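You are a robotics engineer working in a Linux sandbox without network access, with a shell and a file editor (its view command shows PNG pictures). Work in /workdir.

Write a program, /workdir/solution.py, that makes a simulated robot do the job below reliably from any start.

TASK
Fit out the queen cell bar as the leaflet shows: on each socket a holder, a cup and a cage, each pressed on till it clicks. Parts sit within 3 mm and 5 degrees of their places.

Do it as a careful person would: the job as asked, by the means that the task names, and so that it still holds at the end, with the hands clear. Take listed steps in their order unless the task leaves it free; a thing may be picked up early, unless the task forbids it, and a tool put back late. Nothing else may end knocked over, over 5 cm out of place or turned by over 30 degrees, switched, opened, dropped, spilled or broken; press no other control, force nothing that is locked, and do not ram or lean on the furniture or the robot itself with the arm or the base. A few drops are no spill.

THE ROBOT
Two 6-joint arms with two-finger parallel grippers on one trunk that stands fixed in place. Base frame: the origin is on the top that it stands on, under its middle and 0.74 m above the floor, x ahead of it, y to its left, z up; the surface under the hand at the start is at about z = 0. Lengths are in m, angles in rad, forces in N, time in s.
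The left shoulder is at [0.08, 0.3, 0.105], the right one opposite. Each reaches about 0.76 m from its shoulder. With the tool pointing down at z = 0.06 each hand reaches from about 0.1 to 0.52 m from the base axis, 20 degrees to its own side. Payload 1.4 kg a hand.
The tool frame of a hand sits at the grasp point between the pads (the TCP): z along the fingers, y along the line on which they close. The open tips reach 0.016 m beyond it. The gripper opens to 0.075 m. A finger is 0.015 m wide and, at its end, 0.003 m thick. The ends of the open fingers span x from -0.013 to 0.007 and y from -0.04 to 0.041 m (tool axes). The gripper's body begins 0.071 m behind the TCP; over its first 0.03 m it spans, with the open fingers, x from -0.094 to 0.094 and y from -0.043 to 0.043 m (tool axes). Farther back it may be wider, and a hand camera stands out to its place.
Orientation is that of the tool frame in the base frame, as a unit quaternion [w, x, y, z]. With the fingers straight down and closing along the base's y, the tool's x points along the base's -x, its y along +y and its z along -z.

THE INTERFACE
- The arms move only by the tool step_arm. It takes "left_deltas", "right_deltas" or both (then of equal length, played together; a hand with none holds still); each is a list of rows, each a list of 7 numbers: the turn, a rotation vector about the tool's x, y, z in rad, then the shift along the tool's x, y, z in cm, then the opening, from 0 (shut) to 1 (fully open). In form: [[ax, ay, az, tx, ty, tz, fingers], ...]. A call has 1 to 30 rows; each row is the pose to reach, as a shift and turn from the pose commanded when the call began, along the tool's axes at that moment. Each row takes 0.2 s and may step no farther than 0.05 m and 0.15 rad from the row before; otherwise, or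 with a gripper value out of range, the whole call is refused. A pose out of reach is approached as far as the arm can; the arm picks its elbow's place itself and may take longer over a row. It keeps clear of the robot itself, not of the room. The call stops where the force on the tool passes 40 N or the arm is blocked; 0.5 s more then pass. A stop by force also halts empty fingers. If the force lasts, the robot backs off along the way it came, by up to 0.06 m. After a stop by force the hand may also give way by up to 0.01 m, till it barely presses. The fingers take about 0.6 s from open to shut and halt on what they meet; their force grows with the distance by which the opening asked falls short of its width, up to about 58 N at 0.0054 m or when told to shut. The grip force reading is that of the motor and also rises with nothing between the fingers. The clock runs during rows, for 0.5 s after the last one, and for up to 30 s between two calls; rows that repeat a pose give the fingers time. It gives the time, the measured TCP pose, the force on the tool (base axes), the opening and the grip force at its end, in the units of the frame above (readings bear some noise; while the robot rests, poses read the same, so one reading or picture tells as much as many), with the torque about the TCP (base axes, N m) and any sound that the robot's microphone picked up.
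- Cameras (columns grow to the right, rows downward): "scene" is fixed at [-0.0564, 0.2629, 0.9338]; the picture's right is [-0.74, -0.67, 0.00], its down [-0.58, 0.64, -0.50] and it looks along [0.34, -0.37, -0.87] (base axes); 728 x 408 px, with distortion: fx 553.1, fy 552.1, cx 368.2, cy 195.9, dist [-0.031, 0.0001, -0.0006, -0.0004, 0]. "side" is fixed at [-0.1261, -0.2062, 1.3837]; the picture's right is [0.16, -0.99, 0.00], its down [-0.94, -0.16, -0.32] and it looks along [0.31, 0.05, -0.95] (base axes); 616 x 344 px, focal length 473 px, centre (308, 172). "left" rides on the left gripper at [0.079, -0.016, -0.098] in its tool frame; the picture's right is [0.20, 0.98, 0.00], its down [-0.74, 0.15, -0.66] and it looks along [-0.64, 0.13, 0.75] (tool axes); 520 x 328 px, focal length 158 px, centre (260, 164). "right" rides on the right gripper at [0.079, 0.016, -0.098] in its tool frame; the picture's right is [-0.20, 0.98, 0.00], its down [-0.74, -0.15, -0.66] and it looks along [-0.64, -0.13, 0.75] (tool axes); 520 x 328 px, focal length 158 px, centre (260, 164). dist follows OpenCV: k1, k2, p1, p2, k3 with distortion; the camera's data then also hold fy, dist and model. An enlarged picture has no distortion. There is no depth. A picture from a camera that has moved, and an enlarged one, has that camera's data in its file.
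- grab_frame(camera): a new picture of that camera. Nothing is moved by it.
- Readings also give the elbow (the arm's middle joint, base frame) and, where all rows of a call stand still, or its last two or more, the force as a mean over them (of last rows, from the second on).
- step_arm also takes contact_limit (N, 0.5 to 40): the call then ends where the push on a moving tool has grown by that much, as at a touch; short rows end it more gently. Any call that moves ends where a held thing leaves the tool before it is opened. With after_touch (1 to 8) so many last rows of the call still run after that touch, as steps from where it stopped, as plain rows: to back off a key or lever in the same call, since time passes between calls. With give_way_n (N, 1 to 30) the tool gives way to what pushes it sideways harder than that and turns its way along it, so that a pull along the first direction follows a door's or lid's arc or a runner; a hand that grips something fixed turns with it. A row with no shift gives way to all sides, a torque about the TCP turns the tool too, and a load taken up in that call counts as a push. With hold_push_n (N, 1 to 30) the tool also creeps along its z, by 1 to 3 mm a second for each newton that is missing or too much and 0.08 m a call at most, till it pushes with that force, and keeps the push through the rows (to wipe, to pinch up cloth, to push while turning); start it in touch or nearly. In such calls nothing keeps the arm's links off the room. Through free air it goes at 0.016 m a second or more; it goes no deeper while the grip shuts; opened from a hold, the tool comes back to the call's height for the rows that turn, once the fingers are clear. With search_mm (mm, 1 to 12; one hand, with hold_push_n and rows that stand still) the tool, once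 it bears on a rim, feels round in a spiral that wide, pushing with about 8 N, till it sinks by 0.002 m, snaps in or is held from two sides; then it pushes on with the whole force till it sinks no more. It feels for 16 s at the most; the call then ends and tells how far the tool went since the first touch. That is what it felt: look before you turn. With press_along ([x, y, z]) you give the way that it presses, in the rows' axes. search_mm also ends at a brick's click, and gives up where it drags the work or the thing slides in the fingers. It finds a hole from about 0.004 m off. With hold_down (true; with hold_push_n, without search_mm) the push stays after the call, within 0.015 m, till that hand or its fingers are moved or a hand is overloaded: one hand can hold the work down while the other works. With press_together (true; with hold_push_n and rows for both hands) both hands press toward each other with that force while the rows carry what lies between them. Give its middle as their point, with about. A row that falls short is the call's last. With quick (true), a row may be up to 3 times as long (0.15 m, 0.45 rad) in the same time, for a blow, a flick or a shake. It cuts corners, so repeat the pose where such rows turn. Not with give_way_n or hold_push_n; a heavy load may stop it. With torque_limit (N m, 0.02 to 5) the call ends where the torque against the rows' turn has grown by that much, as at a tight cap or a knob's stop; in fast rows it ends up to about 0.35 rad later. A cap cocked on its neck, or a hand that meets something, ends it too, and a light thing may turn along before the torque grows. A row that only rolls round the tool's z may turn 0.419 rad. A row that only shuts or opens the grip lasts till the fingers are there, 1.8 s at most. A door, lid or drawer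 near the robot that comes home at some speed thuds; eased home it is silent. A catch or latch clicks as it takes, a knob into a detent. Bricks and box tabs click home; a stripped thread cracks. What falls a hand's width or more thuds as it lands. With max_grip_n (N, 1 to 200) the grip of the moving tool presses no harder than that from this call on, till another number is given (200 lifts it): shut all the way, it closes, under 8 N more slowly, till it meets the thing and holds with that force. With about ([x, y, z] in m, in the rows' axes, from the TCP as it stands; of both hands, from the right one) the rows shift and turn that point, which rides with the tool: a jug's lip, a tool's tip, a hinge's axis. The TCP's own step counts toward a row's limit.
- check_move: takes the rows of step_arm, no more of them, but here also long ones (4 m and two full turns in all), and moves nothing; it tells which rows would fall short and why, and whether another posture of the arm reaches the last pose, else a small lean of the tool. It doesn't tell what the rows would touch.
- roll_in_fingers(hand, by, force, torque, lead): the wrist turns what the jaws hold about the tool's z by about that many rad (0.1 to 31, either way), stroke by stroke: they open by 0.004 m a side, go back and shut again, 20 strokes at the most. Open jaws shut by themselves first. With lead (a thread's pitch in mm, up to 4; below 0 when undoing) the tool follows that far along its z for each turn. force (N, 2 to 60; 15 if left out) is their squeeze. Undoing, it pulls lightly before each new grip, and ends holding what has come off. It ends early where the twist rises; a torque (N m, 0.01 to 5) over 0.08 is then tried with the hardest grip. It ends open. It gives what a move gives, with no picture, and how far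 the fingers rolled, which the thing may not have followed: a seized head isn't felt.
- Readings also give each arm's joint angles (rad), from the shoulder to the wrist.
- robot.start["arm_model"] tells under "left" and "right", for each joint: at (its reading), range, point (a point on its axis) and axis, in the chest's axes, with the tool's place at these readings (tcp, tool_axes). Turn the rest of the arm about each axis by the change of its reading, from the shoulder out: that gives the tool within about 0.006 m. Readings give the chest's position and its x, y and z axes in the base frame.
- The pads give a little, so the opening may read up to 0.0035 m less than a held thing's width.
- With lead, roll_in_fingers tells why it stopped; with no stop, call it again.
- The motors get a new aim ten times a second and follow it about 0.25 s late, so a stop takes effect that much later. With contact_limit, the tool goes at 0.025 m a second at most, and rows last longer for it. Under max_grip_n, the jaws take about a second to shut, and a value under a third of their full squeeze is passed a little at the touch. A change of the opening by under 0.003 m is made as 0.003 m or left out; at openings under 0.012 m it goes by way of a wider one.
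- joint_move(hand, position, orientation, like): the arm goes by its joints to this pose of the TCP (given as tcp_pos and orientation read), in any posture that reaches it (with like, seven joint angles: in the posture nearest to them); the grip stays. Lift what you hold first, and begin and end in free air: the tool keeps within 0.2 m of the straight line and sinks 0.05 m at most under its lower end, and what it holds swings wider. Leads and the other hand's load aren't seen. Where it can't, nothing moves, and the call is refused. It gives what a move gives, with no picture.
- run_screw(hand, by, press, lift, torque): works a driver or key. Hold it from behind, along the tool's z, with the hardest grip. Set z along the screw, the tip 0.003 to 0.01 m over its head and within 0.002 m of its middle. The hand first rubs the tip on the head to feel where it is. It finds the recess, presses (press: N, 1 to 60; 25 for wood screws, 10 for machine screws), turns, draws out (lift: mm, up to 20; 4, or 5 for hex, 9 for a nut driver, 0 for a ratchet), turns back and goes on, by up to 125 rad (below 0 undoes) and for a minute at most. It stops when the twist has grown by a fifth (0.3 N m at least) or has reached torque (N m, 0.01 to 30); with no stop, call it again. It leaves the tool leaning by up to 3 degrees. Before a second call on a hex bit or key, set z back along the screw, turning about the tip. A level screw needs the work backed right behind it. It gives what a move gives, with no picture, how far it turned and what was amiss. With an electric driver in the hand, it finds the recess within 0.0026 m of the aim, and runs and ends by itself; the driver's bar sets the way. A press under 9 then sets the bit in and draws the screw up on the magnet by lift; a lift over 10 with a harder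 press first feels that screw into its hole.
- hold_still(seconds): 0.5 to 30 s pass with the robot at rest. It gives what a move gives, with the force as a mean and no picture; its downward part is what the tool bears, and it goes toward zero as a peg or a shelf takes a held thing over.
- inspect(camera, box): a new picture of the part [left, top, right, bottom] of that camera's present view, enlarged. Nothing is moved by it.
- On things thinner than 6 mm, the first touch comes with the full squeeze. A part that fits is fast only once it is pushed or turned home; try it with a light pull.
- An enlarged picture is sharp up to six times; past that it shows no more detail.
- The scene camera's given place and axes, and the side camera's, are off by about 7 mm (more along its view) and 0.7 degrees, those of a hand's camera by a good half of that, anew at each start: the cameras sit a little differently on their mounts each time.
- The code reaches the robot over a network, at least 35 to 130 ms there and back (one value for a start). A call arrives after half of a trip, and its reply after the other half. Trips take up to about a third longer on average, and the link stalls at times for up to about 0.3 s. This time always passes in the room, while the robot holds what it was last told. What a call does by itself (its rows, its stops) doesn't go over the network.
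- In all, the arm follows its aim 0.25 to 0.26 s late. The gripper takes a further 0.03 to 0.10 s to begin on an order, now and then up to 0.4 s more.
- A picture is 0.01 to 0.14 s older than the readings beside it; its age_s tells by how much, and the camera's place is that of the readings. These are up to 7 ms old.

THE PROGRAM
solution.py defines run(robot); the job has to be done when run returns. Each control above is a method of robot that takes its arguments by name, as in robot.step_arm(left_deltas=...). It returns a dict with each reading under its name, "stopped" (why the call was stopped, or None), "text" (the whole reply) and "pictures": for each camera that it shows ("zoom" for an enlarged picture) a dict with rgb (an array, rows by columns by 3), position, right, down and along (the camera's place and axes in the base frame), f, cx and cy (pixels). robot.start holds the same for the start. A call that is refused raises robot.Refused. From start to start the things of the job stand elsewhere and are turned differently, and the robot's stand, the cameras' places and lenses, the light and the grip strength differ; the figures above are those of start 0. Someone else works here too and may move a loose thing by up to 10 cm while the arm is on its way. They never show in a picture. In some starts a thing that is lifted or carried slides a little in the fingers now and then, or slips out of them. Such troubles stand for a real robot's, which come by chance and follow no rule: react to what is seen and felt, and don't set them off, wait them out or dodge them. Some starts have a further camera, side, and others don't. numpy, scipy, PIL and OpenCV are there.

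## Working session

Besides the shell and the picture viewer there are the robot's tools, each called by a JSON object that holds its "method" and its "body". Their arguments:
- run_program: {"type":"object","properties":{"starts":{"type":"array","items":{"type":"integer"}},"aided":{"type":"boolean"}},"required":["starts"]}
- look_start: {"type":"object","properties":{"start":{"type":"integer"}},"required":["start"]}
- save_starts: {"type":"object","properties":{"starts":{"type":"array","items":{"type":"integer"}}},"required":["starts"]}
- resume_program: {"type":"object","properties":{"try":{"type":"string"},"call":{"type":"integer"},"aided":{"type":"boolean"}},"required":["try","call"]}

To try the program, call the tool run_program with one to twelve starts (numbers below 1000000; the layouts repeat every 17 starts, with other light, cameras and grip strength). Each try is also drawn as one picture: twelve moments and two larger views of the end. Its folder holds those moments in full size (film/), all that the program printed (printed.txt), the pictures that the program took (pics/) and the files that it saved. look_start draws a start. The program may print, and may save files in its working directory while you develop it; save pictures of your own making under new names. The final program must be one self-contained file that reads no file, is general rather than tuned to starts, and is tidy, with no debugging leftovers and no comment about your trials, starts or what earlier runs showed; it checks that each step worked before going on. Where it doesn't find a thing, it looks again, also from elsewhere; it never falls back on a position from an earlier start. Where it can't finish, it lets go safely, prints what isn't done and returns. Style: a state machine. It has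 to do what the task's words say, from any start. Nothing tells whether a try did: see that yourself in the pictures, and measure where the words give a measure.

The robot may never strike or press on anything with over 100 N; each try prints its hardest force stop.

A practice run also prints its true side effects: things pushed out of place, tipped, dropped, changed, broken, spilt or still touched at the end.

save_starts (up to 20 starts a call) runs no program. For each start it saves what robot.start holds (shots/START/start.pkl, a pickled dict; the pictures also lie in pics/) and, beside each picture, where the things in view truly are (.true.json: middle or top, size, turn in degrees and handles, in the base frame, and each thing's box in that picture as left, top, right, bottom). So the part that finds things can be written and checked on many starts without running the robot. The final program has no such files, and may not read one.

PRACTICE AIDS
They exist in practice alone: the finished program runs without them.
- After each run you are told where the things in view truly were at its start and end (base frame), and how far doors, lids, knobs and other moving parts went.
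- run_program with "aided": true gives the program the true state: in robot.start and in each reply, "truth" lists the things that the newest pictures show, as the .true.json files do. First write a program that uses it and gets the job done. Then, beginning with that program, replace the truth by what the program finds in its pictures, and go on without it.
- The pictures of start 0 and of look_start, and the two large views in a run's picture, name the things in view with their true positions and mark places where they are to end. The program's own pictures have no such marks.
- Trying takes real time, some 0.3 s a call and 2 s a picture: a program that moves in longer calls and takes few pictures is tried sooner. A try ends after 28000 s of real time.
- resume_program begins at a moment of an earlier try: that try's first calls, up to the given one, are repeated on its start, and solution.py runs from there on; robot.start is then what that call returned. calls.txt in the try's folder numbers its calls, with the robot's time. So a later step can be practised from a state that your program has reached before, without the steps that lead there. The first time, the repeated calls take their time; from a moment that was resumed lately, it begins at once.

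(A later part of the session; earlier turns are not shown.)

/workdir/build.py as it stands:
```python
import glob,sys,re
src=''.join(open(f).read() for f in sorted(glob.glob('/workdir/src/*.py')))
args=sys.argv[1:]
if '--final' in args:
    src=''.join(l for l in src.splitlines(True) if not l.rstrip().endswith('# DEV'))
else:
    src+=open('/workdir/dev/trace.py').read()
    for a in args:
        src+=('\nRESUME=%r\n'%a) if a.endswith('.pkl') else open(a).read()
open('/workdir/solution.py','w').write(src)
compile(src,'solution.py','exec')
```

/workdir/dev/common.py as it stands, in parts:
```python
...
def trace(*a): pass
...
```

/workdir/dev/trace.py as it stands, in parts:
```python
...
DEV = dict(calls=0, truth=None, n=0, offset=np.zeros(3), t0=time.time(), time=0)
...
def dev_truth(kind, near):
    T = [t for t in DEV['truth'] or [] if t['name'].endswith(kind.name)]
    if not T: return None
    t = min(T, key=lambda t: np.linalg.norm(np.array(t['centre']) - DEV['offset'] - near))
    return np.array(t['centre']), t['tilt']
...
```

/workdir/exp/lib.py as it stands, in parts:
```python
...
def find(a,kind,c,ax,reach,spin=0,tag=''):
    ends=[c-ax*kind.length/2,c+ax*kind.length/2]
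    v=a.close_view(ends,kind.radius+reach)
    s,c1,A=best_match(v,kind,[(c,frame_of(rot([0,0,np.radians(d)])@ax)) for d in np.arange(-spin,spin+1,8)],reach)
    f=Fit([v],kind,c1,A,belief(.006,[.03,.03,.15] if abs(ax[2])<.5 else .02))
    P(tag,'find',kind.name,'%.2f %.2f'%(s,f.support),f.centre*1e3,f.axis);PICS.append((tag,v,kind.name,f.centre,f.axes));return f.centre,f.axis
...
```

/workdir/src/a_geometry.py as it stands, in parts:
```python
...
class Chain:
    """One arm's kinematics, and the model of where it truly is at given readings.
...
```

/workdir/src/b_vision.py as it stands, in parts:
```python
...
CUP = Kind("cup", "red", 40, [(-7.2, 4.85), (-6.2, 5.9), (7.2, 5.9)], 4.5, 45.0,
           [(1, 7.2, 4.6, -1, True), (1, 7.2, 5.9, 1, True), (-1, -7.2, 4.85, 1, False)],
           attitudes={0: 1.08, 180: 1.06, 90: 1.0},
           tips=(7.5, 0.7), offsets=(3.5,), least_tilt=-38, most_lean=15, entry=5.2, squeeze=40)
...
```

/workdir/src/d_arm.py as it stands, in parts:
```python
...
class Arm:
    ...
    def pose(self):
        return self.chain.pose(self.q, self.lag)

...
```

```bash
cd /workdir; for f in runs/02[46]_start*/log.txt; do python3 - "$f" <<'E'
import sys,re
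L=open(sys.argv[1]).read().splitlines()
plan=None
for i,l in enumerate(L):
    if l.startswith('  PLAN'): plan=l
    if l.startswith('  grip') and 'cup' in plan and 'touch' in ''.join(L[i-4:i]):
        t=[x for x in L[i-4:i] if 'touch' in x][-1]
        print(sys.argv[1][5:17],re.sub(r' +',' ',plan[plan.rfind('] ',0,plan.find('p['))+1:]),re.sub(r' +',' ',l[6:]),re.sub(r' +',' ',t[7:]))
E
done | cut -c1-190
```

```text
024_start1/l  r p[ 423. -128. 17.] b284 t44 l0 g24 c1.0 sNone  True 0.0108 want [ 0.4 -0. 15.74] seen [-0.79 -0.95 15.53]  [ 0. -1.34 -4.29 -7.25 -7.79 -8.09] [1.1, -1.4, 7.0]
024_start1/l  l p[402. 90. 17.] b94 t44 l0 g24 c1.5 sNone  True 0.0106 want [ 0.33 0. 15.67] seen [ 0.22 0.21 14.49]  [ 0. -2. -3.69 -6.83 -6.83 -7.3 ] [1.0, 0.8, 8.6]
024_start1/l  r p[ 408. -164. 17.] b180 t-0 l0 g24 c0.0 sNone  True 0.0110 want [ 0.5 -0. 11.3] seen [-0.03 -0.39 10.5 ]  [ 0. -4.5 -6.84 -8.54 -8.54] [2.6, -0.3, 6.2]
024_start1/l  r p[311. -95. 17.] b300 t44 l0 g24 c0.8 sNone  True 0.0108 want [ 0.35 0. 15.69] seen [-1.14 1.08 15.56]  [ 0. -1.65 -4.99 -6.55 -6.37] [1.6, -0.3, 7.2]
024_start1/l  r p[524. 104. 18.] b246 t44 l0 g24 c1.2 sNone  True 0.0106 want [ 0.46 -0. 15.79] seen [-0.62 0.23 15.02]  [ 0. -6.15 -6.15 -5.57] [2.6, 0.8, 6.0]
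024_start1/l  l p[ 165. -159. 17.] b90 t44 l0 g24 c1.8 sNone  True 0.0106 want [ 0.35 -0. 15.69] seen [ 0.53 -0.06 14.2 ]  [ 0. -0.21 -3.57 -5.71 -6.91 -7.29] [1.1, 1.6, 9.3]
024_start1/l  r p[ 294. -169. 18.] b198 t-15 l0 g24 c9.0 sNone  True 0.0106 want [ 5.42 -2.23 14.1 ] seen [ 6.29 -1.97 13.29]  [ 0. -2.01 -4.59 -5.05 -5.25] [2.0, 1.4, 8.6]
024_start1/l  r p[ 220. -424. 17.] b194 t-0 l0 g24 c0.0 sNone  True 0.0110 want [ 0.5 0. 11.3] seen [ 0.42 -0.89 10.13]  [ 0. -2.12 -5.39 -7.34 -7.74 -7.74] [1.2, -0.1, 12.9]
024_start1/l  r p[ 213. -428. 17.] b210 t44 l0 g24 c0.8 sNone  False 0.0008 want [ 0.35 0. 15.69] seen [-0.13 0.51 15.94]  [ 0. -3.01 -5.87 -6.21 -6.22] [-3.1, -0.9, 10.8]
024_start1/l  r p[ 299. -426. 16.] b216 t44 l0 g18 c3.1 sNone  False 0.0180 want [ 0.3 -0. 15.64] seen [-0.17 2.5 13.42]  [ 0. -2.33 -5.53 -6.79 -6.64] [-4.0, -1.5, 8.5]
024_start1/l  r p[ 302. -424. 16.] b36 t-0 l0 g18 c3.8 sNone  True 0.0108 want [ 7. -0. 11.17] seen [ 7.33 -0.74 9.77]  [ 0. -1.95 -5.42 -7.74 -8.65 -8.66] [0.0, -0.6, 10.2]
024_start1/l  r p[ 239. -428. 17.] b195 t44 l0 g24 c0.8 sNone  False 0.0238 want [ 0.35 -0. 15.69] seen [11.78 4.52 2.37]  [ 0. -2.68 -3.95 -4.52] [-2.8, -0.1, 9.2]
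024_start1/l  r p[ 241. -417. 17.] b16 t-38 l0 g24 c1.4 sNone  True 0.0110 want [-1.18 0. 12.89] seen [-1.45 -0.09 11.66]  [ 0. -2.7 -6.05 -8.1 -8.36 -8.73] [-3.3, 1.8, 16.7]
024_start2/l  l p[443. -33. 18.] b66 t44 l0 g24 c1.4 sNone  True 0.0109 want [ 0.25 0. 15.58] seen [-0.83 -0.63 15.4 ]  [ 0. -1.45 -4.09 -5.83 -7.06 -6.9 ] [3.9, -1.4, 5.4]
024_start2/l  r p[370. 2. 18.] b304 t44 l0 g24 c1.0 sNone  True 0.0109 want [ 0.28 0. 15.61] seen [-0.03 -0.43 15.06]  [ 0. -0.79 -3.3 -5.52 -5.5 -5.89] [4.3, 0.5, 7.7]
024_start2/l  r p[ 304. -265. 17.] b245 t-0 l0 g24 c0.0 sNone  True 0.0112 want [ 0.5 -0. 11.3] seen [ 0.17 -0.16 10.3 ]  [ 0. -2.7 -4.95 -7.32 -7.32 -7.37] [1.8, 0.5, 11.0]
024_start2/l  r p[ 166. -211. 17.] b270 t44 l0 g24 c0.8 sNone  True 0.0109 want [ 0.35 -0. 15.69] seen [ 1.15 0.02 15. ]  [ 0. -3.58 -6.08 -7.02 -7.06] [-0.4, -5.5, 11.1]
024_start2/l  r p[ 424. -306. 17.] b239 t-0 l0 g24 c0.2 sNone  True 0.0112 want [ 0.5 0. 11.3] seen [ 0.66 -0.11 9.68]  [ 0. -1.02 -3.53 -6.91 -8.6 -8.6 ] [1.7, -0.2, 7.8]
024_start2/l  r p[ 331. -275. 17.] b105 t44 l0 g24 c0.8 sNone  False 0.0241 want [ 0.35 0. 15.69] seen [-3.39 1.48 18.1 ]  [ 0. -2.07 -4.63 -6.67 -7.22 -7.14] [0.6, 1.5, 7.4]
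024_start2/l  r p[ 333. -274. 19.] b105 t43 l-10 g24 c2.7 sNone  False 0.0241 want [ 1.89 -0. 17.28] seen [-0.49 -0.52 17.4 ]  [ 0. -1.69 -4.82 -6.84 -6.95 -7.69] [0.9, 1.7, 7.0]
024_start2/l  r p[ 329. -275. 19.] b105 t43 l10 g24 c3.0 sNone  False 0.0241 want [ 1.89 -0. 17.28] seen [ 0.35 0.93 18.91]  [ 0. -2.75 -5.75 -6.83 -6.74] [-0.2, 2.7, 6.9]
024_start2/l  r p[ 334. -285. 17.] b285 t-0 l0 g24 c0.0 sNone  True 0.0109 want [ 0.5 0. 11.3] seen [ 1.24 0.32 11.37]  [ 0. -2.29 -4.37 -7.3 -7.78 -7.76] [1.1, 1.8, 10.1]
024_start2/l  r p[ 241. -486. 17.] b210 t44 l0 g24 c0.8 sNone  True 0.0109 want [ 0.35 0. 15.69] seen [ 0.51 0.08 14.98]  [ 0. -2.56 -5.29 -5.94 -6.19] [-1.2, -1.0, 8.2]
024_start2/l  r p[115. -86. 20.] b327 t15 l0 g24 c0.5 sNone  True 0.0109 want [ 1.92 0. 12.48] seen [ 1.26 0.5 11.53]  [ 0. -2.86 -5.49 -8.17 -8.17 -8.17] [-1.5, 0.8, 11.5]
024_start2/l  r p[ 270. -488. 17.] b225 t44 l0 g24 c0.9 sNone  True 0.0109 want [ 0.35 -0. 15.69] seen [ 0.41 0.19 14.62]  [ 0. -2.25 -4.71 -7.19 -7.74 -8. ] [0.2, -1.4, 7.6]
024_start3/l  l p[315. 175. 17.] b144 t44 l0 g24 c1.5 sNone  True 0.0106 want [ 0.38 -0. 15.72] seen [ 0.44 0.24 16.34]  [ 0. -2.23 -4.67 -6.42 -6.15] [-4.5, 2.6, 12.1]
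024_start3/l  l p[264. 178. 18.] b108 t44 l0 g24 c0.9 sNone  True 0.0106 want [ 0.4 -0. 15.73] seen [ 2.74 0.17 16.03]  [ 0. -3.18 -5.3 -5.96 -6.09] [-2.9, 3.4, 11.1]
024_start3/l  r p[291. -9. 18.] b313 t44 l0 g24 c0.8 sNone  True 0.0110 want [ 0.25 -0. 15.58] seen [-0.69 1.2 15.43]  [ 0. -2.36 -4.4 -7.35 -8.05 -7.92] [3.9, -1.0, 7.7]
024_start3/l  r p[ 334. -362. 16.] b64 t15 l0 g24 c0.5 sNone  True 0.0110 want [ 1.92 0. 12.48] seen [ 0.43 1.07 11.4 ]  [ 0. -2.16 -5.08 -7.65 -7.65 -7.68] [1.0, 0.8, 10.2]
024_start3/l  r p[ 222. -153. 17.] b270 t44 l0 g24 c0.8 sNone  True 0.0106 want [ 0.35 -0. 15.69] seen [ 0.85 -1.36 15.05]  [ 0. -3.5 -5.56 -5.86 -6.19] [-2.0, -3.5, 12.1]
024_start3/l  r p[321. 49. 19.] b196 t15 l0 g24 c0.7 sNone  True 0.0110 want [ 1.92 -0. 12.48] seen [ 0.45 -0.33 12.49]  [ 0. -3.99 -5.65 -8.1 -8.08 -8.31] [0.6, 2.2, 8.3]
024_start3/l  r p[ 363. -330. 17.] b90 t44 l0 g24 c0.8 sNone  True 0.0106 want [ 0.35 0. 15.69] seen [ 0.03 0.69 15.2 ]  [ 0. -2.06 -4.9 -6.4 -6.93 -6.76] [1.6, 2.6, 8.3]
024_start6/l  l p[442. 86. 17.] b110 t44 l0 g24 c0.9 sNone  True 0.0108 want [ 0.37 0. 15.71] seen [ 0.54 0.76 14.27]  [ 0. -1.13 -3.54 -6.87 -8.29 -8.11] [-0.4, 1.0, 7.9]
024_start6/l  l p[312. 122. 18.] b123 t44 l0 g24 c1.5 sNone  True 0.0108 want [ 0.3 -0. 15.64] seen [ 0.4 -0.38 14.59]  [ 0. -1.63 -4.5 -6.05 -6.53 -6.96] [-3.8, 4.6, 15.1]
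024_start6/l  l p[430. 162. 19.] b157 t15 l0 g24 c0.3 sNone  True 0.0112 want [ 1.92 0. 12.48] seen [ 1.06 -0.61 11.38]  [ 0. -2.74 -3.74 -6.76 -9.49 -9.47 -9.42] [2.1, -0.7, 9.2]
024_start6/l  r p[ 170. -158. 20.] b272 t43 l10 g24 c3.8 sNone  True 0.0108 want [ 1.8 0. 17.19] seen [ 1.77 0.27 17.23]  [ 0. -2.45 -7.01 -7.57 -8.03] [-0.2, -2.2, 9.9]
024_start6/l  r p[396. -78. 18.] b220 t-0 l0 g24 c0.2 sNone  True 0.0112 want [ 0.5 -0. 11.3] seen [ 1.48 0.62 12.71] uch [ 0. -0.58 -3.92 -6.67 -9.65 -10.07]
024_start6/l  r p[ 164. -167. 17.] b299 t-38 l0 g24 c1.4 sNone  True 0.0112 want [-1.18 -0. 12.89] seen [-0.37 -0.35 12.63]  [ 0. -2.63 -6.33 -7.41 -7.43] [-1.2, 2.7, 7.7]
024_start6/l  r p[ 167. -234. 17.] b284 t-0 l0 g26 c1.6 sNone  True 0.0136 want [ 0.5 -0. 11.3] seen [ 1.54 -0.48 11.5 ]  [ 0. -2.57 -5.88 -5.91 -5.91] [-0.9, 1.2, 12.7]
024_start6/l  r p[ 141. -182. 17.] b285 t44 l0 g24 c0.8 sNone  True 0.0108 want [ 0.35 0. 15.69] seen [ 0.18 0.77 15.99]  [ 0. -2.76 -5.91 -6.3 -7.02] [1.3, -4.7, 11.6]
024_start6/l  r p[ 287. -288. 19.] b183 t-0 l-10 g24 c2.3 sNone  True 0.0108 want [ 0.5 -0. 13.51] seen [ 0.69 -0.4 13.21]  [ 0. -1.21 -5.21 -7.7 -8.2 -8.2 ] [1.6, 0.0, 9.6]
024_start6/l  r p[ 166. -211. 17.] b270 t44 l0 g24 c0.8 sNone  True 0.0108 want [ 0.35 0. 15.69] seen [ 1.62 0.1 15.6 ]  [ 0. -3.78 -5.99 -7.36 -7.57] [0.5, -3.9, 10.2]
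024_start7/l  l p[343. 523. 18.] b271 t44 l0 g24 c1.3 sNone  True 0.0111 want [ 0.41 -0. 15.75] seen [-0.85 -0.84 16.36]  [ 0. -1.66 -3.77 -6.11 -5.95 -6.61] [0.4, -3.3, 9.4]
024_start7/l  l p[268. 551. 18.] b233 t-0 l0 g24 c0.0 sNone  True 0.0111 want [ 0.5 0. 11.3] seen [-0.76 -0.36 10.19]  [ 0. -1.83 -5.1 -8.34 -9.28 -9.32] [0.7, 1.2, 7.6]
024_start7/l  l p[304. 285. 17.] b105 t44 l0 g24 c0.8 sNone  True 0.0107 want [ 0.35 -0. 15.69] seen [ 0.63 -0.71 14.04]  [ 0. -2.51 -5.5 -7.02 -6.85] [-1.2, 2.0, 8.3]
024_start7/l  l p[291. 164. 17.] b184 t-0 l0 g24 c0.1 sNone  True 0.0111 want [ 0.5 0. 11.3] seen [ 1.22 -0. 10.58]  [ 0. -1.39 -5.05 -7.79 -8.31 -8.31] [2.0, -1.6, 10.3]
024_start7/l  l p[308. 174. 17.] b75 t44 l0 g24 c0.8 sNone  True 0.0107 want [ 0.35 -0. 15.69] seen [ 0.15 -0.91 14.39]  [ 0. -2.65 -4.76 -6.51 -6.57] [1.9, 1.8, 8.5]
024_start7/l  l p[305. 102. 17.] b239 t-0 l0 g24 c0.1 sNone  True 0.0111 want [ 0.5 0. 11.3] seen [-0.16 -0.09 9.98]  [ 0. -1.94 -5.22 -6.77 -7.83 -7.83] [1.5, -0.1, 8.5]
024_start7/l  l p[310. 145. 17.] b75 t44 l0 g24 c0.8 sNone  True 0.0107 want [ 0.35 0. 15.69] seen [ 0.22 -0.3 14.57]  [ 0. -2.73 -5.02 -5.96 -6.19] [1.2, 1.5, 8.7]
024_start8/l  l p[326. 203. 17.] b101 t44 l0 g24 c1.0 sNone  False 0.0232 want [ 0.34 -0. 15.67] seen [ 8.23 -4.19 6.29]  [ 0. -3.4 -6.17 -6.63 -6.59] [-0.5, 1.5, 7.2]
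024_start8/l  l p[330. 201. 17.] b73 t44 l0 g24 c1.0 sNone  True 0.0106 want [ 0.32 -0. 15.66] seen [-0.58 -0.73 15.85]  [ 0. -3.3 -6.25 -6.64 -6.84] [1.8, 2.2, 8.7]
024_start8/l  l p[260. 215. 18.] b41 t-0 l0 g24 c0.3 sNone  True 0.0110 want [ 0.5 0. 11.3] seen [ 1.48 0.42 11.84]  [ 0. -2.97 -5.87 -7.74 -7.74] [0.1, 0.1, 9.2]
024_start8/l  r p[161. 125. 17.] b240 t44 l0 g24 c1.7 sNone  True 0.0106 want [ 0.35 0. 15.69] seen [ 0.85 0.12 14.27]  [ 0. -1.46 -3.87 -4.49 -4.71] [-1.2, -1.9, 9.6]
024_start8/l  r p[448. -7. 18.] b242 t15 l0 g24 c0.5 sNone  True 0.0110 want [ 1.92 -0. 12.48] seen [ 1.54 0.27 11.18]  [ 0. -1.28 -1.61 -5.23 -7.39 -6.98] [5.3, 3.9, 5.9]
024_start8/l  r p[158. 72. 17.] b240 t44 l0 g24 c0.8 sNone  True 0.0106 want [ 0.35 0. 15.69] seen [ 0.5 0.89 14.38]  [ 0. -1.29 -4.92 -6.34 -7.42 -7.16] [-1.4, -3.5, 10.2]
024_start8/l  l p[418. 347. 18.] b170 t-0 l0 g24 c0.0 sNone  True 0.0110 want [ 0.5 -0. 11.3] seen [-0.39 0.6 10.65]  [ 0. -1.37 -3.58 -7.07 -8.5 -8.78] [2.1, -0.2, 7.1]
024_start8/l  r p[159. 70. 17.] b240 t44 l0 g24 c1.7 sNone  True 0.0106 want [ 0.35 -0. 15.69] seen [-0.04 2.02 14.81]  [ 0. -0.49 -4.28 -6.02 -5.89] [-1.0, -2.7, 9.4]
024_start8/l  r p[435. 39. 19.] b154 t30 l0 g24 c0.6 sNone  True 0.0110 want [ 3.14 -0. 12.72] seen [ 2.99 0.48 12.67]  [ 0. -5.59 -7.84 -9.1 -8.94] [6.5, 7.9, 6.2]
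024_start8/l  l p[302. 91. 17.] b105 t44 l0 g24 c1.5 sNone  True 0.0106 want [ 0.35 -0. 15.69] seen [-0.26 0.4 15.59]  [ 0. -1.19 -4.4 -7.37 -7.79 -7.99] [-0.4, 4.3, 11.7]
026_start0/l  r p[ 388. -271. 17.] b130 t44 l0 g24 c1.0 sNone  True 0.0108 want [ 0.32 -0. 15.65] seen [ 0.08 -1.02 14.98]  [ 0. -1.56 -4.25 -6.37 -6.84 -6.68] [-2.2, 1.8, 9.1]
026_start0/l  l p[244. 62. 18.] b116 t44 l0 g24 c0.9 sNone  True 0.0108 want [ 0.3 0. 15.64] seen [-0.71 2.53 15.38]  [ 0. -3.37 -4.96 -6.75 -6.84] [-2.3, 5.3, 12.0]
026_start0/l  r p[379. 63. 18.] b236 t44 l0 g24 c1.7 sNone  True 0.0109 want [ 0.23 0. 15.55] seen [-0.01 -0.15 14.91]  [ 0. -2.75 -3.69 -5.48 -6.05 -5.79] [-0.3, -1.2, 10.0]
026_start0/l  r p[312. -68. 17.] b106 t-38 l0 g24 c2.0 sNone  True 0.0111 want [-1.18 -0. 12.89] seen [-1.95 1. 12.21]  [ 0. -2.98 -5.57 -8.52 -8.94 -9.75] [-0.1, -1.3, 5.7]
026_start0/l  l p[191. 134. 18.] b190 t44 l0 g24 c2.0 sNone  True 0.0109 want [ 0.39 -0. 15.73] seen [ 0.43 -0.58 15.37]  [ 0. -2.94 -6.03 -6.16 -6.47] [-3.7, 0.9, 9.9]
026_start0/l  r p[ 448. -303. 19.] b185 t30 l0 g24 c0.6 sNone  True 0.0111 want [ 3.14 -0. 12.72] seen [ 3.87 0.07 10.61]  [ 0. -1.14 -4.1 -6.45 -6.36 -6.81] [-1.2, 0.6, 10.1]
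026_start0/l  r p[ 138. -136. 17.] b285 t-38 l0 g24 c1.7 sNone  True 0.0111 want [-1.18 -0. 12.89] seen [-2.2 1.36 12.33]  [ 0. -2.22 -4.63 -7.8 -7.8 -7.78] [-0.8, 2.8, 7.7]
026_start10/  l p[258. 127. 17.] b197 t-38 l0 g24 c2.6 sNone  True 0.0112 want [-1.18 -0. 12.89] seen [-0.9 -1.19 11.38]  [ 0. -3.05 -4.93 -7.19 -7.34 -7.6 ] [2.7, -0.2, 6.9]
026_start10/  l p[170. 67. 17.] b179 t-38 l0 g24 c2.3 sNone  True 0.0112 want [-1.18 0. 12.89] seen [ 0.14 -0.96 11.61]  [ 0. -1.33 -3.43 -6.97 -7.43 -7.67] [2.0, -0.6, 6.5]
026_start10/  l p[102. 164. 17.] b169 t-0 l0 g24 c0.3 sNone  True 0.0109 want [ 0.5 -0. 11.3] seen [ 0.18 0.17 11.44]  [ 0. -3.65 -6.22 -6.84 -6.87] [0.0, 0.0, 9.9]
026_start10/  l p[108. -77. 17.] b90 t44 l0 g24 c0.8 sNone  True 0.0105 want [ 0.35 -0. 15.69] seen [-0.69 0.72 15.46]  [ 0. -1.56 -3.95 -7.03 -6.76 -7.3 ] [-0.2, 4.1, 13.0]
026_start10/  r p[ 247. -218. 17.] b129 t-0 l0 g24 c0.0 sNone  True 0.0112 want [ 0.5 0. 11.3] seen [-0.01 0.25 10.5 ]  [ 0. -3.26 -6.09 -8.31 -8.51 -8.51] [0.3, -0.4, 11.0]
026_start10/  l p[273. -49. 17.] b120 t44 l0 g24 c1.6 sNone  True 0.0109 want [ 0.35 -0. 15.69] seen [-0.98 2. 15.62]  [ 0. -0.18 -4.14 -6.79 -7. -7.41] [-2.1, 2.4, 10.3]
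026_start10/  r p[ 380. -162. 18.] b310 t-0 l0 g24 c0.2 sNone  True 0.0112 want [ 0.5 0. 11.3] seen [0.18 0.31 9.83]  [ 0. -1.81 -4.39 -7.21 -8.82 -8.82] [1.4, 0.6, 8.2]
026_start10/  r p[ 155. -428. 17.] b195 t44 l0 g24 c0.8 sNone  True 0.0109 want [ 0.35 -0. 15.69] seen [ 0.26 -0.22 15.5 ]  [ 0. -3.64 -5.71 -5.99 -6.21] [-2.3, 0.4, 12.0]
026_start12/  r p[ 263. -190. 17.] b154 t-0 l0 g24 c0.1 sNone  True 0.0111 want [ 0.5 0. 11.3] seen [ 0.65 -0.11 10.47]  [ 0. -2.14 -4.89 -8.08 -8.68 -9.09] [0.2, 0.0, 9.9]
026_start12/  l p[298. -58. 17.] b59 t-0 l0 g24 c0.2 sNone  True 0.0111 want [ 0.5 0. 11.3] seen [ 0.57 1.82 11.63]  [ 0. -3.43 -5.29 -8.04 -9.36 -9.78] [1.2, -2.5, 6.5]
026_start12/  l p[277. -11. 19.] b195 t15 l0 g24 c0.5 sNone  True 0.0111 want [ 1.92 -0. 12.48] seen [ 1.42 -0.63 12.38]  [ 0. -2.06 -5.96 -8.43 -9.15 -9.15] [1.7, -3.0, 9.7]
026_start12/  l p[108. -50. 17.] b90 t44 l0 g24 c0.8 sNone  True 0.0111 want [ 0.35 0. 15.69] seen [ 0.09 1.73 15.6 ]  [ 0. -1.17 -4.3 -6.49 -7.91 -8.66 -8.69] [-0.7, 6.3, 14.2]
026_start12/  l p[248. -57. 19.] b77 t30 l0 g24 c0.7 sNone  True 0.0108 want [ 3.14 -0. 12.72] seen [ 3.63 1.5 12.44]  [ 0. -1.54 -4.44 -6.26 -6.82 -6.72] [1.4, -0.4, 10.3]
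026_start12/  r p[259. -42. 17.] b315 t44 l0 g24 c1.6 sNone  False 0.0000 want [ 0.35 -0. 15.69] seen [ 1.1 0.69 15.52]  [ 0. -1.15 -3.82 -5.9 -6.98 -6.99] [1.2, -1.3, 7.2]
026_start12/  l p[ 303. -119. 19.] b105 t30 l0 g24 c0.6 sNone  True 0.0108 want [ 3.14 0. 12.72] seen [ 2.64 -0.32 12.34]  [ 0. -1.75 -2.99 -5.16 -8.06 -8.93 -8.77] [1.0, -0.6, 8.8]
026_start12/  r p[111. -42. 17.] b270 t44 l0 g24 c1.6 sNone  True 0.0108 want [ 0.35 0. 15.69] seen [ 0.34 0.18 15.82]  [ 0. -3.1 -4.91 -5.35 -5.09] [-0.8, -8.4, 16.1]
026_start12/  l p[92. 7. 18.] b48 t44 l0 g26 c3.1 sNone  True 0.0138 want [ 2.87 0. 13.26] seen [ 4.58 2.63 13.05]  [ 0. -1.9 -4.11 -5.6 -6.09] [1.8, 2.5, 12.0]
026_start12/  l p[256. -24. 17.] b60 t44 l0 g24 c0.8 sNone  True 0.0108 want [ 0.35 -0. 15.69] seen [-0.28 1.59 15.45]  [ 0. -2.82 -5.44 -7.57 -7.91 -7.59] [2.3, 1.2, 8.9]
026_start12/  l p[226. -4. 15.] b64 t44 l0 g18 c10.7 sNone  False 0.0177 want [ 0.41 0. 15.75] seen [10.06 1.47 22.3 ]  [ 0. 0.36 0.39 -0.18] [2.4, 3.4, 12.0]
026_start12/  l p[230. -2. 17.] b64 t43 l-10 g18 c12.8 sNone  False 0.0177 want [-0.51 0. 19.11] seen [ 5.37 5.57 22.59]  [ 0. -0.03 -1.11 -0.89] [3.2, 2.8, 9.7]
026_start12/  l p[225. -1. 16.] b84 t44 l0 g18 c13.0 sNone  False 0.0177 want [-1.41 -2.23 17.62] seen [ 5.98 -1.86 25.77]  [ 0. -0.09 0.03 0.04] [0.3, 5.4, 14.6]
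026_start12/  l p[230. -3. 16.] b44 t44 l0 g24 c13.1 sNone  False 0.0237 want [-1.41 2.23 17.62] seen [ 8.5 6.58 22.93]  [0. 0.38 0.41 0.34] [5.0, 0.2, 8.9]
026_start12/  l p[226. -4. 15.] b64 t44 l0 g18 c13.9 sNone  False 0.0177 want [ 0.41 0. 15.75] seen [ 9.71 4.25 22.58]  [ 0. 0.37 0.14 -0.03] [1.6, 2.3, 10.8]
026_start12/  l p[232. -4. 17.] b44 t47 l-9 g18 c14.0 sNone  False 0.0000 want [-0.4 2.23 18.91] seen [-2.86 0.94 20.75]  [ 0. -2.81 -4.36 -7.39 -7.33 -8.38] [1.5, 0.0, 6.2]
026_start12/  r p[225. -17. 17.] b177 t-38 l0 g26 c13.1 sNone  False 0.0270 want [-1.18 0. 12.89] seen [-11.01 -0.53 22.62]  [0. 0.72 0.79 0.19] [3.6, 2.2, 5.8]
026_start12/  r p[223. -17. 18.] b177 t-28 l0 g26 c13.9 sNone  False 0.0270 want [-1.16 -0. 12.65] seen [-5.34 0.24 21.76]  [ 0. 0. -0.63 -0.63] [2.9, 0.6, 7.9]
026_start12/  r p[225. -17. 17.] b177 t-38 l0 g26 c15.9 sNone  False 0.0270 want [-1.18 0. 12.89] seen [-8.35 1.86 22.34]  [0. 0.14 0. 0.07] [4.6, 1.5, 7.7]
026_start12/  r p[223. -17. 18.] b177 t-28 l0 g26 c17.4 sNone  False 0.0270 want [-1.16 -0. 12.65] seen [-8.49 1.11 25.37]  [ 0. 0.14 0.29 -0.14] [4.5, 1.5, 9.5]
026_start12/  r p[221. -17. 18.] b177 t-15 l0 g26 c19.6 sNone  False 0.0270 want [-0.43 0. 12.34] seen [-4.66 -0.49 24.17]  [0. 0.82 0.75 0.28] [4.1, 2.1, 9.7]
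026_start12/  l p[221. -17. 18.] b177 t-15 l0 g26 c20.2 sNone  False 0.0258 want [-0.43 0. 12.34] seen [-4.28 -1.32 24.85]  [ 0. 0.26 0.14 -0.28] [4.3, -2.7, 7.5]
026_start12/  r p[223. -18. 16.] b179 t-28 l0 g26 c21.4 sNone  False 0.0261 want [-1.16 -0. 12.65] seen [-10.34 1.34 26.13]  [ 0. 0.37 0.29 -0.04] [5.0, 2.9, 7.9]
026_start12/  r p[218. -18. 15.] b179 t-0 l0 g26 c22.4 sNone  False 0.0258 want [ 0.5 -0. 11.3] seen [ 0.5 2.06 25.09]  [ 0. 0.09 -0.39 -0.43] [3.4, 3.4, 11.6]
026_start12/  r p[221. -18. 16.] b179 t-15 l0 g26 c22.9 sNone  False 0.0261 want [-0.43 0. 12.34] seen [-3.48 1.07 25.14]  [ 0. 0.11 -0.04 -0.1 ] [5.7, 3.7, 11.3]
026_start12/  l p[221. -18. 16.] b179 t-15 l0 g26 c23.0 sNone  False 0.0261 want [-0.43 0. 12.34] seen [-5.74 -0.26 23.18]  [ 0. 0.49 0.06 -0.24] [3.6, -2.7, 8.3]
026_start12/  l p[218. -18. 15.] b179 t-0 l0 g26 c22.9 sNone  True 0.0141 want [ 0.5 -0. 11.3] seen [ 0.58 -0.12 10.84]  [ 0. -2.56 -3.88 -3.57] [2.2, -1.5, 6.8]
026_start12/  l p[272. -52. 17.] b120 t44 l0 g24 c1.0 sNone  False 0.0000 want [ 0.35 0. 15.69] seen [ 0.85 1.14 14.55]  [ 0. -0.57 -3.73 -6.48 -6.2 -6.62] [-2.4, 3.1, 9.9]
026_start12/  l p[281. -59. 17.] b84 t44 l0 g24 c3.6 sNone  True 0.0105 want [ 0.36 -0. 15.7 ] seen [ 0.33 1.67 15.64]  [ 0. -1.72 -4.07 -7.96 -7.77 -7.92] [0.7, 2.0, 8.3]
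026_start12/  r p[251. -59. 16.] b257 t-0 l0 g24 c0.4 sNone  True 0.0111 want [ 0.5 -0. 11.3] seen [-0.33 -0.32 10.01]  [ 0. -2.87 -5.33 -7.85 -7.85 -8.5 ] [0.7, 0.4, 10.0]
026_start12/  r p[252. -98. 17.] b285 t44 l0 g24 c0.8 sNone  True 0.0108 want [ 0.35 -0. 15.69] seen [ 0.69 0.75 15.29]  [ 0. -1.84 -4.83 -4.56 -4.99] [0.3, -2.2, 10.2]
026_start12/  r p[ 366. -178. 16.] b273 t-0 l0 g24 c0.3 sNone  True 0.0111 want [ 0.5 0. 11.3] seen [ 0.78 0.02 10.52]  [ 0. -1.4 -4.63 -6.73 -6.65 -6.86] [0.9, 1.4, 8.5]
026_start12/  r p[ 183. -428. 17.] b195 t44 l0 g24 c0.8 sNone  True 0.0108 want [ 0.35 -0. 15.69] seen [ 0.19 -0.53 14.66]  [ 0. -2.18 -4.6 -4.58 -5.05] [-4.6, 1.1, 12.2]
026_start3/l  l p[315. 175. 17.] b143 t44 l0 g24 c1.5 sNone  True 0.0106 want [ 0.36 0. 15.7 ] seen [-1.3 1.36 16.62]  [ 0. -1.94 -4.46 -6.25 -6.25] [-3.7, 3.2, 12.0]
026_start3/l  l p[265. 178. 17.] b108 t44 l0 g24 c1.5 sNone  True 0.0110 want [ 0.27 0. 15.61] seen [ 0.71 0.6 15.22]  [ 0. -4.67 -6.41 -7.88 -7.76] [-1.3, 3.3, 10.1]
026_start3/l  r p[293. -10. 18.] b313 t44 l0 g24 c1.7 sNone  True 0.0110 want [ 0.24 0. 15.57] seen [ 0.3 -0.23 14.44]  [ 0. -2.47 -5.13 -7.66 -8.66 -8.66] [1.5, -0.5, 8.1]
026_start3/l  r p[ 332. -363. 17.] b63 t-0 l0 g24 c0.2 sNone  True 0.0110 want [ 0.5 -0. 11.3] seen [0.21 1.67 9.97]  [ 0. -1.99 -4.54 -6.85 -7.28 -7.71] [0.2, -0.5, 10.8]
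026_start3/l  r p[ 300. -335. 17.] b135 t44 l0 g24 c0.8 sNone  True 0.0106 want [ 0.35 0. 15.69] seen [ 0.43 0.76 14.67]  [ 0. -2.48 -6.27 -6.29 -6.44] [-4.2, 1.5, 11.4]
026_start3/l  r p[324. 49. 19.] b196 t15 l0 g24 c0.7 sNone  True 0.0110 want [ 1.92 0. 12.48] seen [ 1.61 -0.03 13.88] uch [ 0. -0.4 -2.51 -4.95 -7.1 -8.65 -9.17]
026_start3/l  r p[ 364. -331. 17.] b90 t44 l0 g24 c0.8 sNone  True 0.0106 want [ 0.35 0. 15.69] seen [ 0.42 0.89 14.91]  [ 0. -1.75 -5.17 -6.33 -6.64] [1.4, 1.2, 6.5]
026_start7/l  l p[343. 522. 18.] b272 t44 l0 g24 c1.2 sNone  True 0.0107 want [ 0.45 0. 15.78] seen [-1.53 -1.36 16.57]  [ 0. -1.95 -3.63 -5.38 -6.21 -6.41] [0.4, -2.3, 8.4]
026_start7/l  l p[291. 162. 17.] b183 t-0 l0 g24 c0.0 sNone  True 0.0111 want [ 0.5 -0. 11.3] seen [ 0.22 0.77 10.35]  [ 0. -1.87 -5.06 -7.94 -9.82 -9.82] [1.2, -0.8, 8.6]
026_start7/l  l p[306. 277. 17.] b285 t-0 l0 g24 c0.0 sNone  True 0.0111 want [ 0.5 -0. 11.3] seen [-1.76 -1.02 10.93]  [ 0. -2.67 -4.86 -8.19 -8.38 -8.88] [0.4, 1.1, 9.8]
026_start7/l  l p[308. 145. 17.] b75 t44 l0 g24 c0.8 sNone  True 0.0107 want [ 0.35 -0. 15.69] seen [ 0.34 -1.8 14.54]  [ 0. -3.07 -6.04 -6.51 -6.51] [0.8, 0.9, 8.4]
026_start7/l  l p[432. 204. 17.] b206 t-0 l0 g24 c0.3 sNone  True 0.0107 want [ 0.5 0. 11.3] seen [ 0.11 0.23 10.24]  [ 0. -2.45 -4.24 -5.95 -9.39 -9.67 -9.67] [2.2, 0.3, 7.6]
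026_start7/l  l p[166. 147. 17.] b90 t44 l0 g24 c0.8 sNone  True 0.0107 want [ 0.35 -0. 15.69] seen [-0.14 -1.01 15.35]  [ 0. -3.84 -4.71 -5.19] [0.6, 3.1, 9.7]
026_start7/l  l p[307. 100. 17.] b237 t-0 l0 g24 c0.3 sNone  True 0.0107 want [ 0.5 -0. 11.3] seen [-0.36 -0.3 9.85]  [ 0. -1.9 -5.5 -8.31 -8.17 -8.17] [0.8, 0.3, 10.0]
026_start7/l  l p[166. 174. 17.] b90 t44 l0 g24 c0.8 sNone  True 0.0104 want [ 0.35 -0. 15.69] seen [-2.38 -1.56 16.59]  [ 0. -3.81 -5.69 -6.36 -6.83] [0.0, 3.8, 11.6]
026_start7/l  l p[268. 550. 17.] b232 t-0 l0 g24 c0.3 sNone  True 0.0111 want [ 0.5 -0. 11.3] seen [-1.08 0.28 10.15]  [ 0. -1.58 -4.39 -7.45 -9.44 -9.44] [0.6, 1.4, 6.9]
026_start7/l  l p[308. 172. 17.] b75 t44 l0 g24 c0.8 sNone  True 0.0107 want [ 0.35 -0. 15.69] seen [ 1.02 -2.23 14.05]  [ 0. -2.02 -4.65 -5.38 -5.26] [0.1, 1.1, 7.8]
026_start9/l  l p[151. -21. 18.] b65 t44 l0 g24 c0.9 sNone  True 0.0109 want [ 0.22 -0. 15.55] seen [ 1.04 -1.7 13.64]  [ 0. -2.51 -5.02 -7.15 -6.93] [1.3, 1.8, 8.7]
026_start9/l  l p[303. 276. 22.] b86 t44 l0 g24 c1.6 sNone  True 0.0109 want [ 0.33 -0. 15.67] seen [ 0.29 0.93 15.45]  [ 0. -3.38 -5.91 -6.81 -7.36] [0.8, 2.2, 8.4]
026_start9/l  r p[ 352. -148. 16.] b285 t44 l0 g24 c1.8 sNone  True 0.0109 want [ 0.31 0. 15.65] seen [ 1.14 -0.42 14.27]  [ 0. -2.44 -3.84 -6.18 -6.46 -6.46] [1.5, -2.5, 9.3]
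026_start9/l  l p[180. 189. 17.] b186 t-38 l0 g24 c1.7 sNone  True 0.0112 want [-1.18 0. 12.89] seen [-1.01 -0.38 10.84]  [ 0. -2.6 -5.32 -7.39 -7.39 -7.57] [1.6, 1.2, 9.6]
```

```bash
cd /workdir && sed -n 1490,1514p runs/026_start0/calls.txt | tr '\n' ';'; echo; sed -n 2300,2324p runs/026_start12/calls.txt | tr '\n' ';'; echo; ls runs/026_start0/pics | head -5; ls runs/026_start0/pics | wc -l; cd dev; python3 pics.py 26_0 161 162 163 c3
```

```text
1490 1375.5 s joint_move;1491 1376.4 s joint_move;1492 1377.6 s hold_still;1493 1377.7 s inspect;1494 1378.9 s joint_move;1495 1380.1 s hold_still;1496 1381.0 s joint_move;1497 1382.1 s hold_still;1498 1383.0 s joint_move;1499 1384.1 s hold_still;1500 1385.0 s joint_move;1501 1386.2 s hold_still;1502 1386.3 s inspect;1503 1387.3 s joint_move;1504 1388.4 s hold_still;1505 1389.3 s joint_move;1506 1390.5 s hold_still;1507 1391.3 s joint_move;1508 1392.5 s hold_still;1509 1393.4 s joint_move;1510 1394.5 s hold_still;1511 1394.6 s inspect;1512 1396.0 s joint_move;1513 1396.8 s joint_move;1514 1398.0 s hold_still;
2300 2065.1 s joint_move;2301 2066.2 s hold_still;2302 2067.1 s joint_move;2303 2068.2 s hold_still;2304 2069.0 s joint_move;2305 2070.1 s hold_still;2306 2071.3 s step_arm;2307 2072.2 s joint_move;2308 2073.3 s hold_still;2309 2074.2 s joint_move;2310 2075.3 s hold_still;2311 2076.1 s joint_move;2312 2077.2 s hold_still;2313 2079.7 s step_arm;2314 2080.6 s joint_move;2315 2081.8 s hold_still;2316 2081.9 s inspect;2317 2082.9 s joint_move;2318 2084.1 s hold_still;2319 2084.9 s joint_move;2320 2086.1 s hold_still;2321 2086.2 s inspect;2322 2087.4 s joint_move;2323 2088.2 s joint_move;2324 2089.3 s hold_still;
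000_left.json
000_left.png
000_right.json
000_right.png
000_scene.json
1284
```

View /workdir/v/a.png

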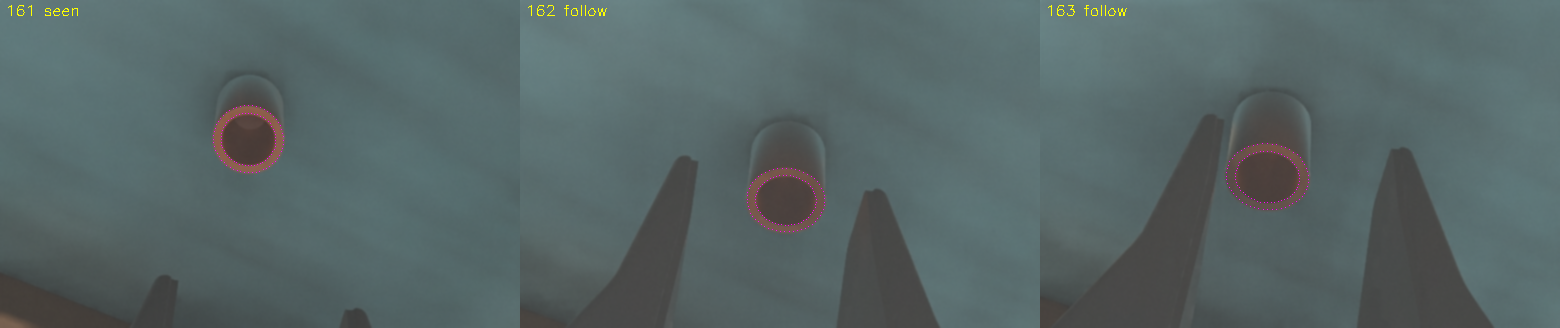

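```bash
cd /workdir && ls runs/026_start0/ck | tr '\n' ' '; cat > exp/e63.py <<'E'
_dc = dev_call
def dev_call(arm, control, reply, heard):
    _dc(arm, control, reply, heard)
    s = arm.side
    if s + '_joint angles' in reply and DEV['calls'] > 1488:
        q = np.array(reply[s + '_joint angles'])[Chain.JOINTS]
        t = dev_truth(CUP, np.array([.305, -.119, .007]))
        trace('    c', DEV['calls'], control, 'q', q * 1e3, 'aim-q', (arm.aim - q) * 1e3, 'p', arm.chain.pose(q, arm.lag)[0] * 1e3, 'aimp', arm.chain.pose(arm.aim)[0] * 1e3, 'F', reply[s + '_force'], t[0] * 1e3)
        if control == 'hold_still' or reply.get('stopped'):
            r = arm.robot.inspect(camera='left', box=[190, 110, 330, 198]); DEV['truth'] = r['truth']
            cv2.imwrite('c%d.png' % DEV['calls'], r['pictures']['zoom']['rgb'][..., ::-1])
    if DEV['calls'] > 1516: raise SystemExit
_run = run
def run(robot):
    try: _run(robot)
    except SystemExit: pass
E
python3 build.py exp/e63.py /workdir/runs/026_start0/ck/1483.pkl
```

```text
1035.pkl 1069.pkl 1077.pkl 1157.pkl 121.pkl 1237.pkl 1315.pkl 1396.pkl 1407.pkl 1408.pkl 1483.pkl 1519.pkl 1529.pkl 1642.pkl 1721.pkl 1828.pkl 1838.pkl 1908.pkl 1983.pkl 2061.pkl 208.pkl 2127.pkl 2229.pkl 2291.pkl 2512.pkl 2538.pkl 2602.pkl 2726.pkl 2744.pkl 2858.pkl 2914.pkl 298.pkl 2992.pkl 3160.pkl 3230.pkl 3303.pkl 3388.pkl 373.pkl 374.pkl 375.pkl 383.pkl 384.pkl 385.pkl 388.pkl 389.pkl 395.pkl 396.pkl 397.pkl 398.pkl 401.pkl 402.pkl 422.pkl 423.pkl 424.pkl 425.pkl 494.pkl 563.pkl 646.pkl 713.pkl 798.pkl 876.pkl 959.pkl 967.pkl 
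```

{"method": "resume_program", "body": {"try": "026_start0", "call": 1483, "aided": true}}

```text
start 0: the program ran to its end; ended at 1403 s after 46 calls; force stops 0; side effects: none; picture: runs/027_start0/film.png
truly, at the start (base frame, m): cup holder middle [0.316, -0.032, 0.008], turned -165.0 degrees; queen cell cup middle [0.212, 0.136, 0.006], turned 10.0 degrees; cell cage middle [0.324, 0.038, 0.012], turned 161.0 degrees; cup holder middle [0.432, -0.169, 0.008], turned 177.0 degrees; queen cell cup middle [0.26, 0.051, 0.006], turned -66.0 degrees; cell cage middle [0.207, -0.55, 0.012], turned -149.0 degrees; cup holder middle [0.367, 0.173, 0.008], turned -149.0 degrees; queen cell cup middle [0.462, -0.306, 0.006], turned -175.0 degrees; cell cage middle [0.319, -0.215, 0.012], turned 107.0 degrees; cup holder middle [0.465, 0.058, 0.008], turned -5.0 degrees; queen cell cup middle [0.397, 0.068, 0.006], turned 55.0 degrees; cell cage middle [0.429, -0.091, 0.012], turned 141.0 degrees; cup holder middle [0.548, 0.096, 0.008], turned 151.0 degrees; queen cell cup middle [0.406, -0.282, 0.006], turned -50.0 degrees; cell cage middle [0.429, -0.427, 0.012], turned -33.0 degrees; leaflet middle [0.612, -0.244, 0.133], turned -97.0 degrees
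truly, at the end (base frame, m): cup holder middle [0.235, -0.124, 0.035], turned -105.0 degrees; queen cell cup middle [0.319, -0.114, 0.007], turned 61.0 degrees; cell cage middle [0.324, 0.038, 0.012], turned 161.0 degrees; cup holder middle [0.235, -0.068, 0.035], turned -94.0 degrees; queen cell cup middle [0.235, -0.292, 0.045], turned 173.0 degrees; cell cage middle [0.207, -0.55, 0.012], turned -149.0 degrees; cup holder middle [0.235, -0.236, 0.035], turned 152.0 degrees; queen cell cup middle [0.462, -0.306, 0.006], turned -175.0 degrees; cell cage middle [0.319, -0.215, 0.012], turned 107.0 degrees; cup holder middle [0.235, -0.292, 0.035], turned 72.0 degrees; queen cell cup middle [0.235, -0.068, 0.045], turned 175.0 degrees; cell cage middle [0.429, -0.091, 0.012], turned 141.0 degrees; cup holder middle [0.235, -0.18, 0.035], turned 31.0 degrees; queen cell cup middle [0.235, -0.236, 0.045], turned 179.0 degrees; cell cage middle [0.429, -0.427, 0.012], turned -33.0 degrees; cell bar middle [0.235, -0.18, 0.024], turned -90.0 degrees
```

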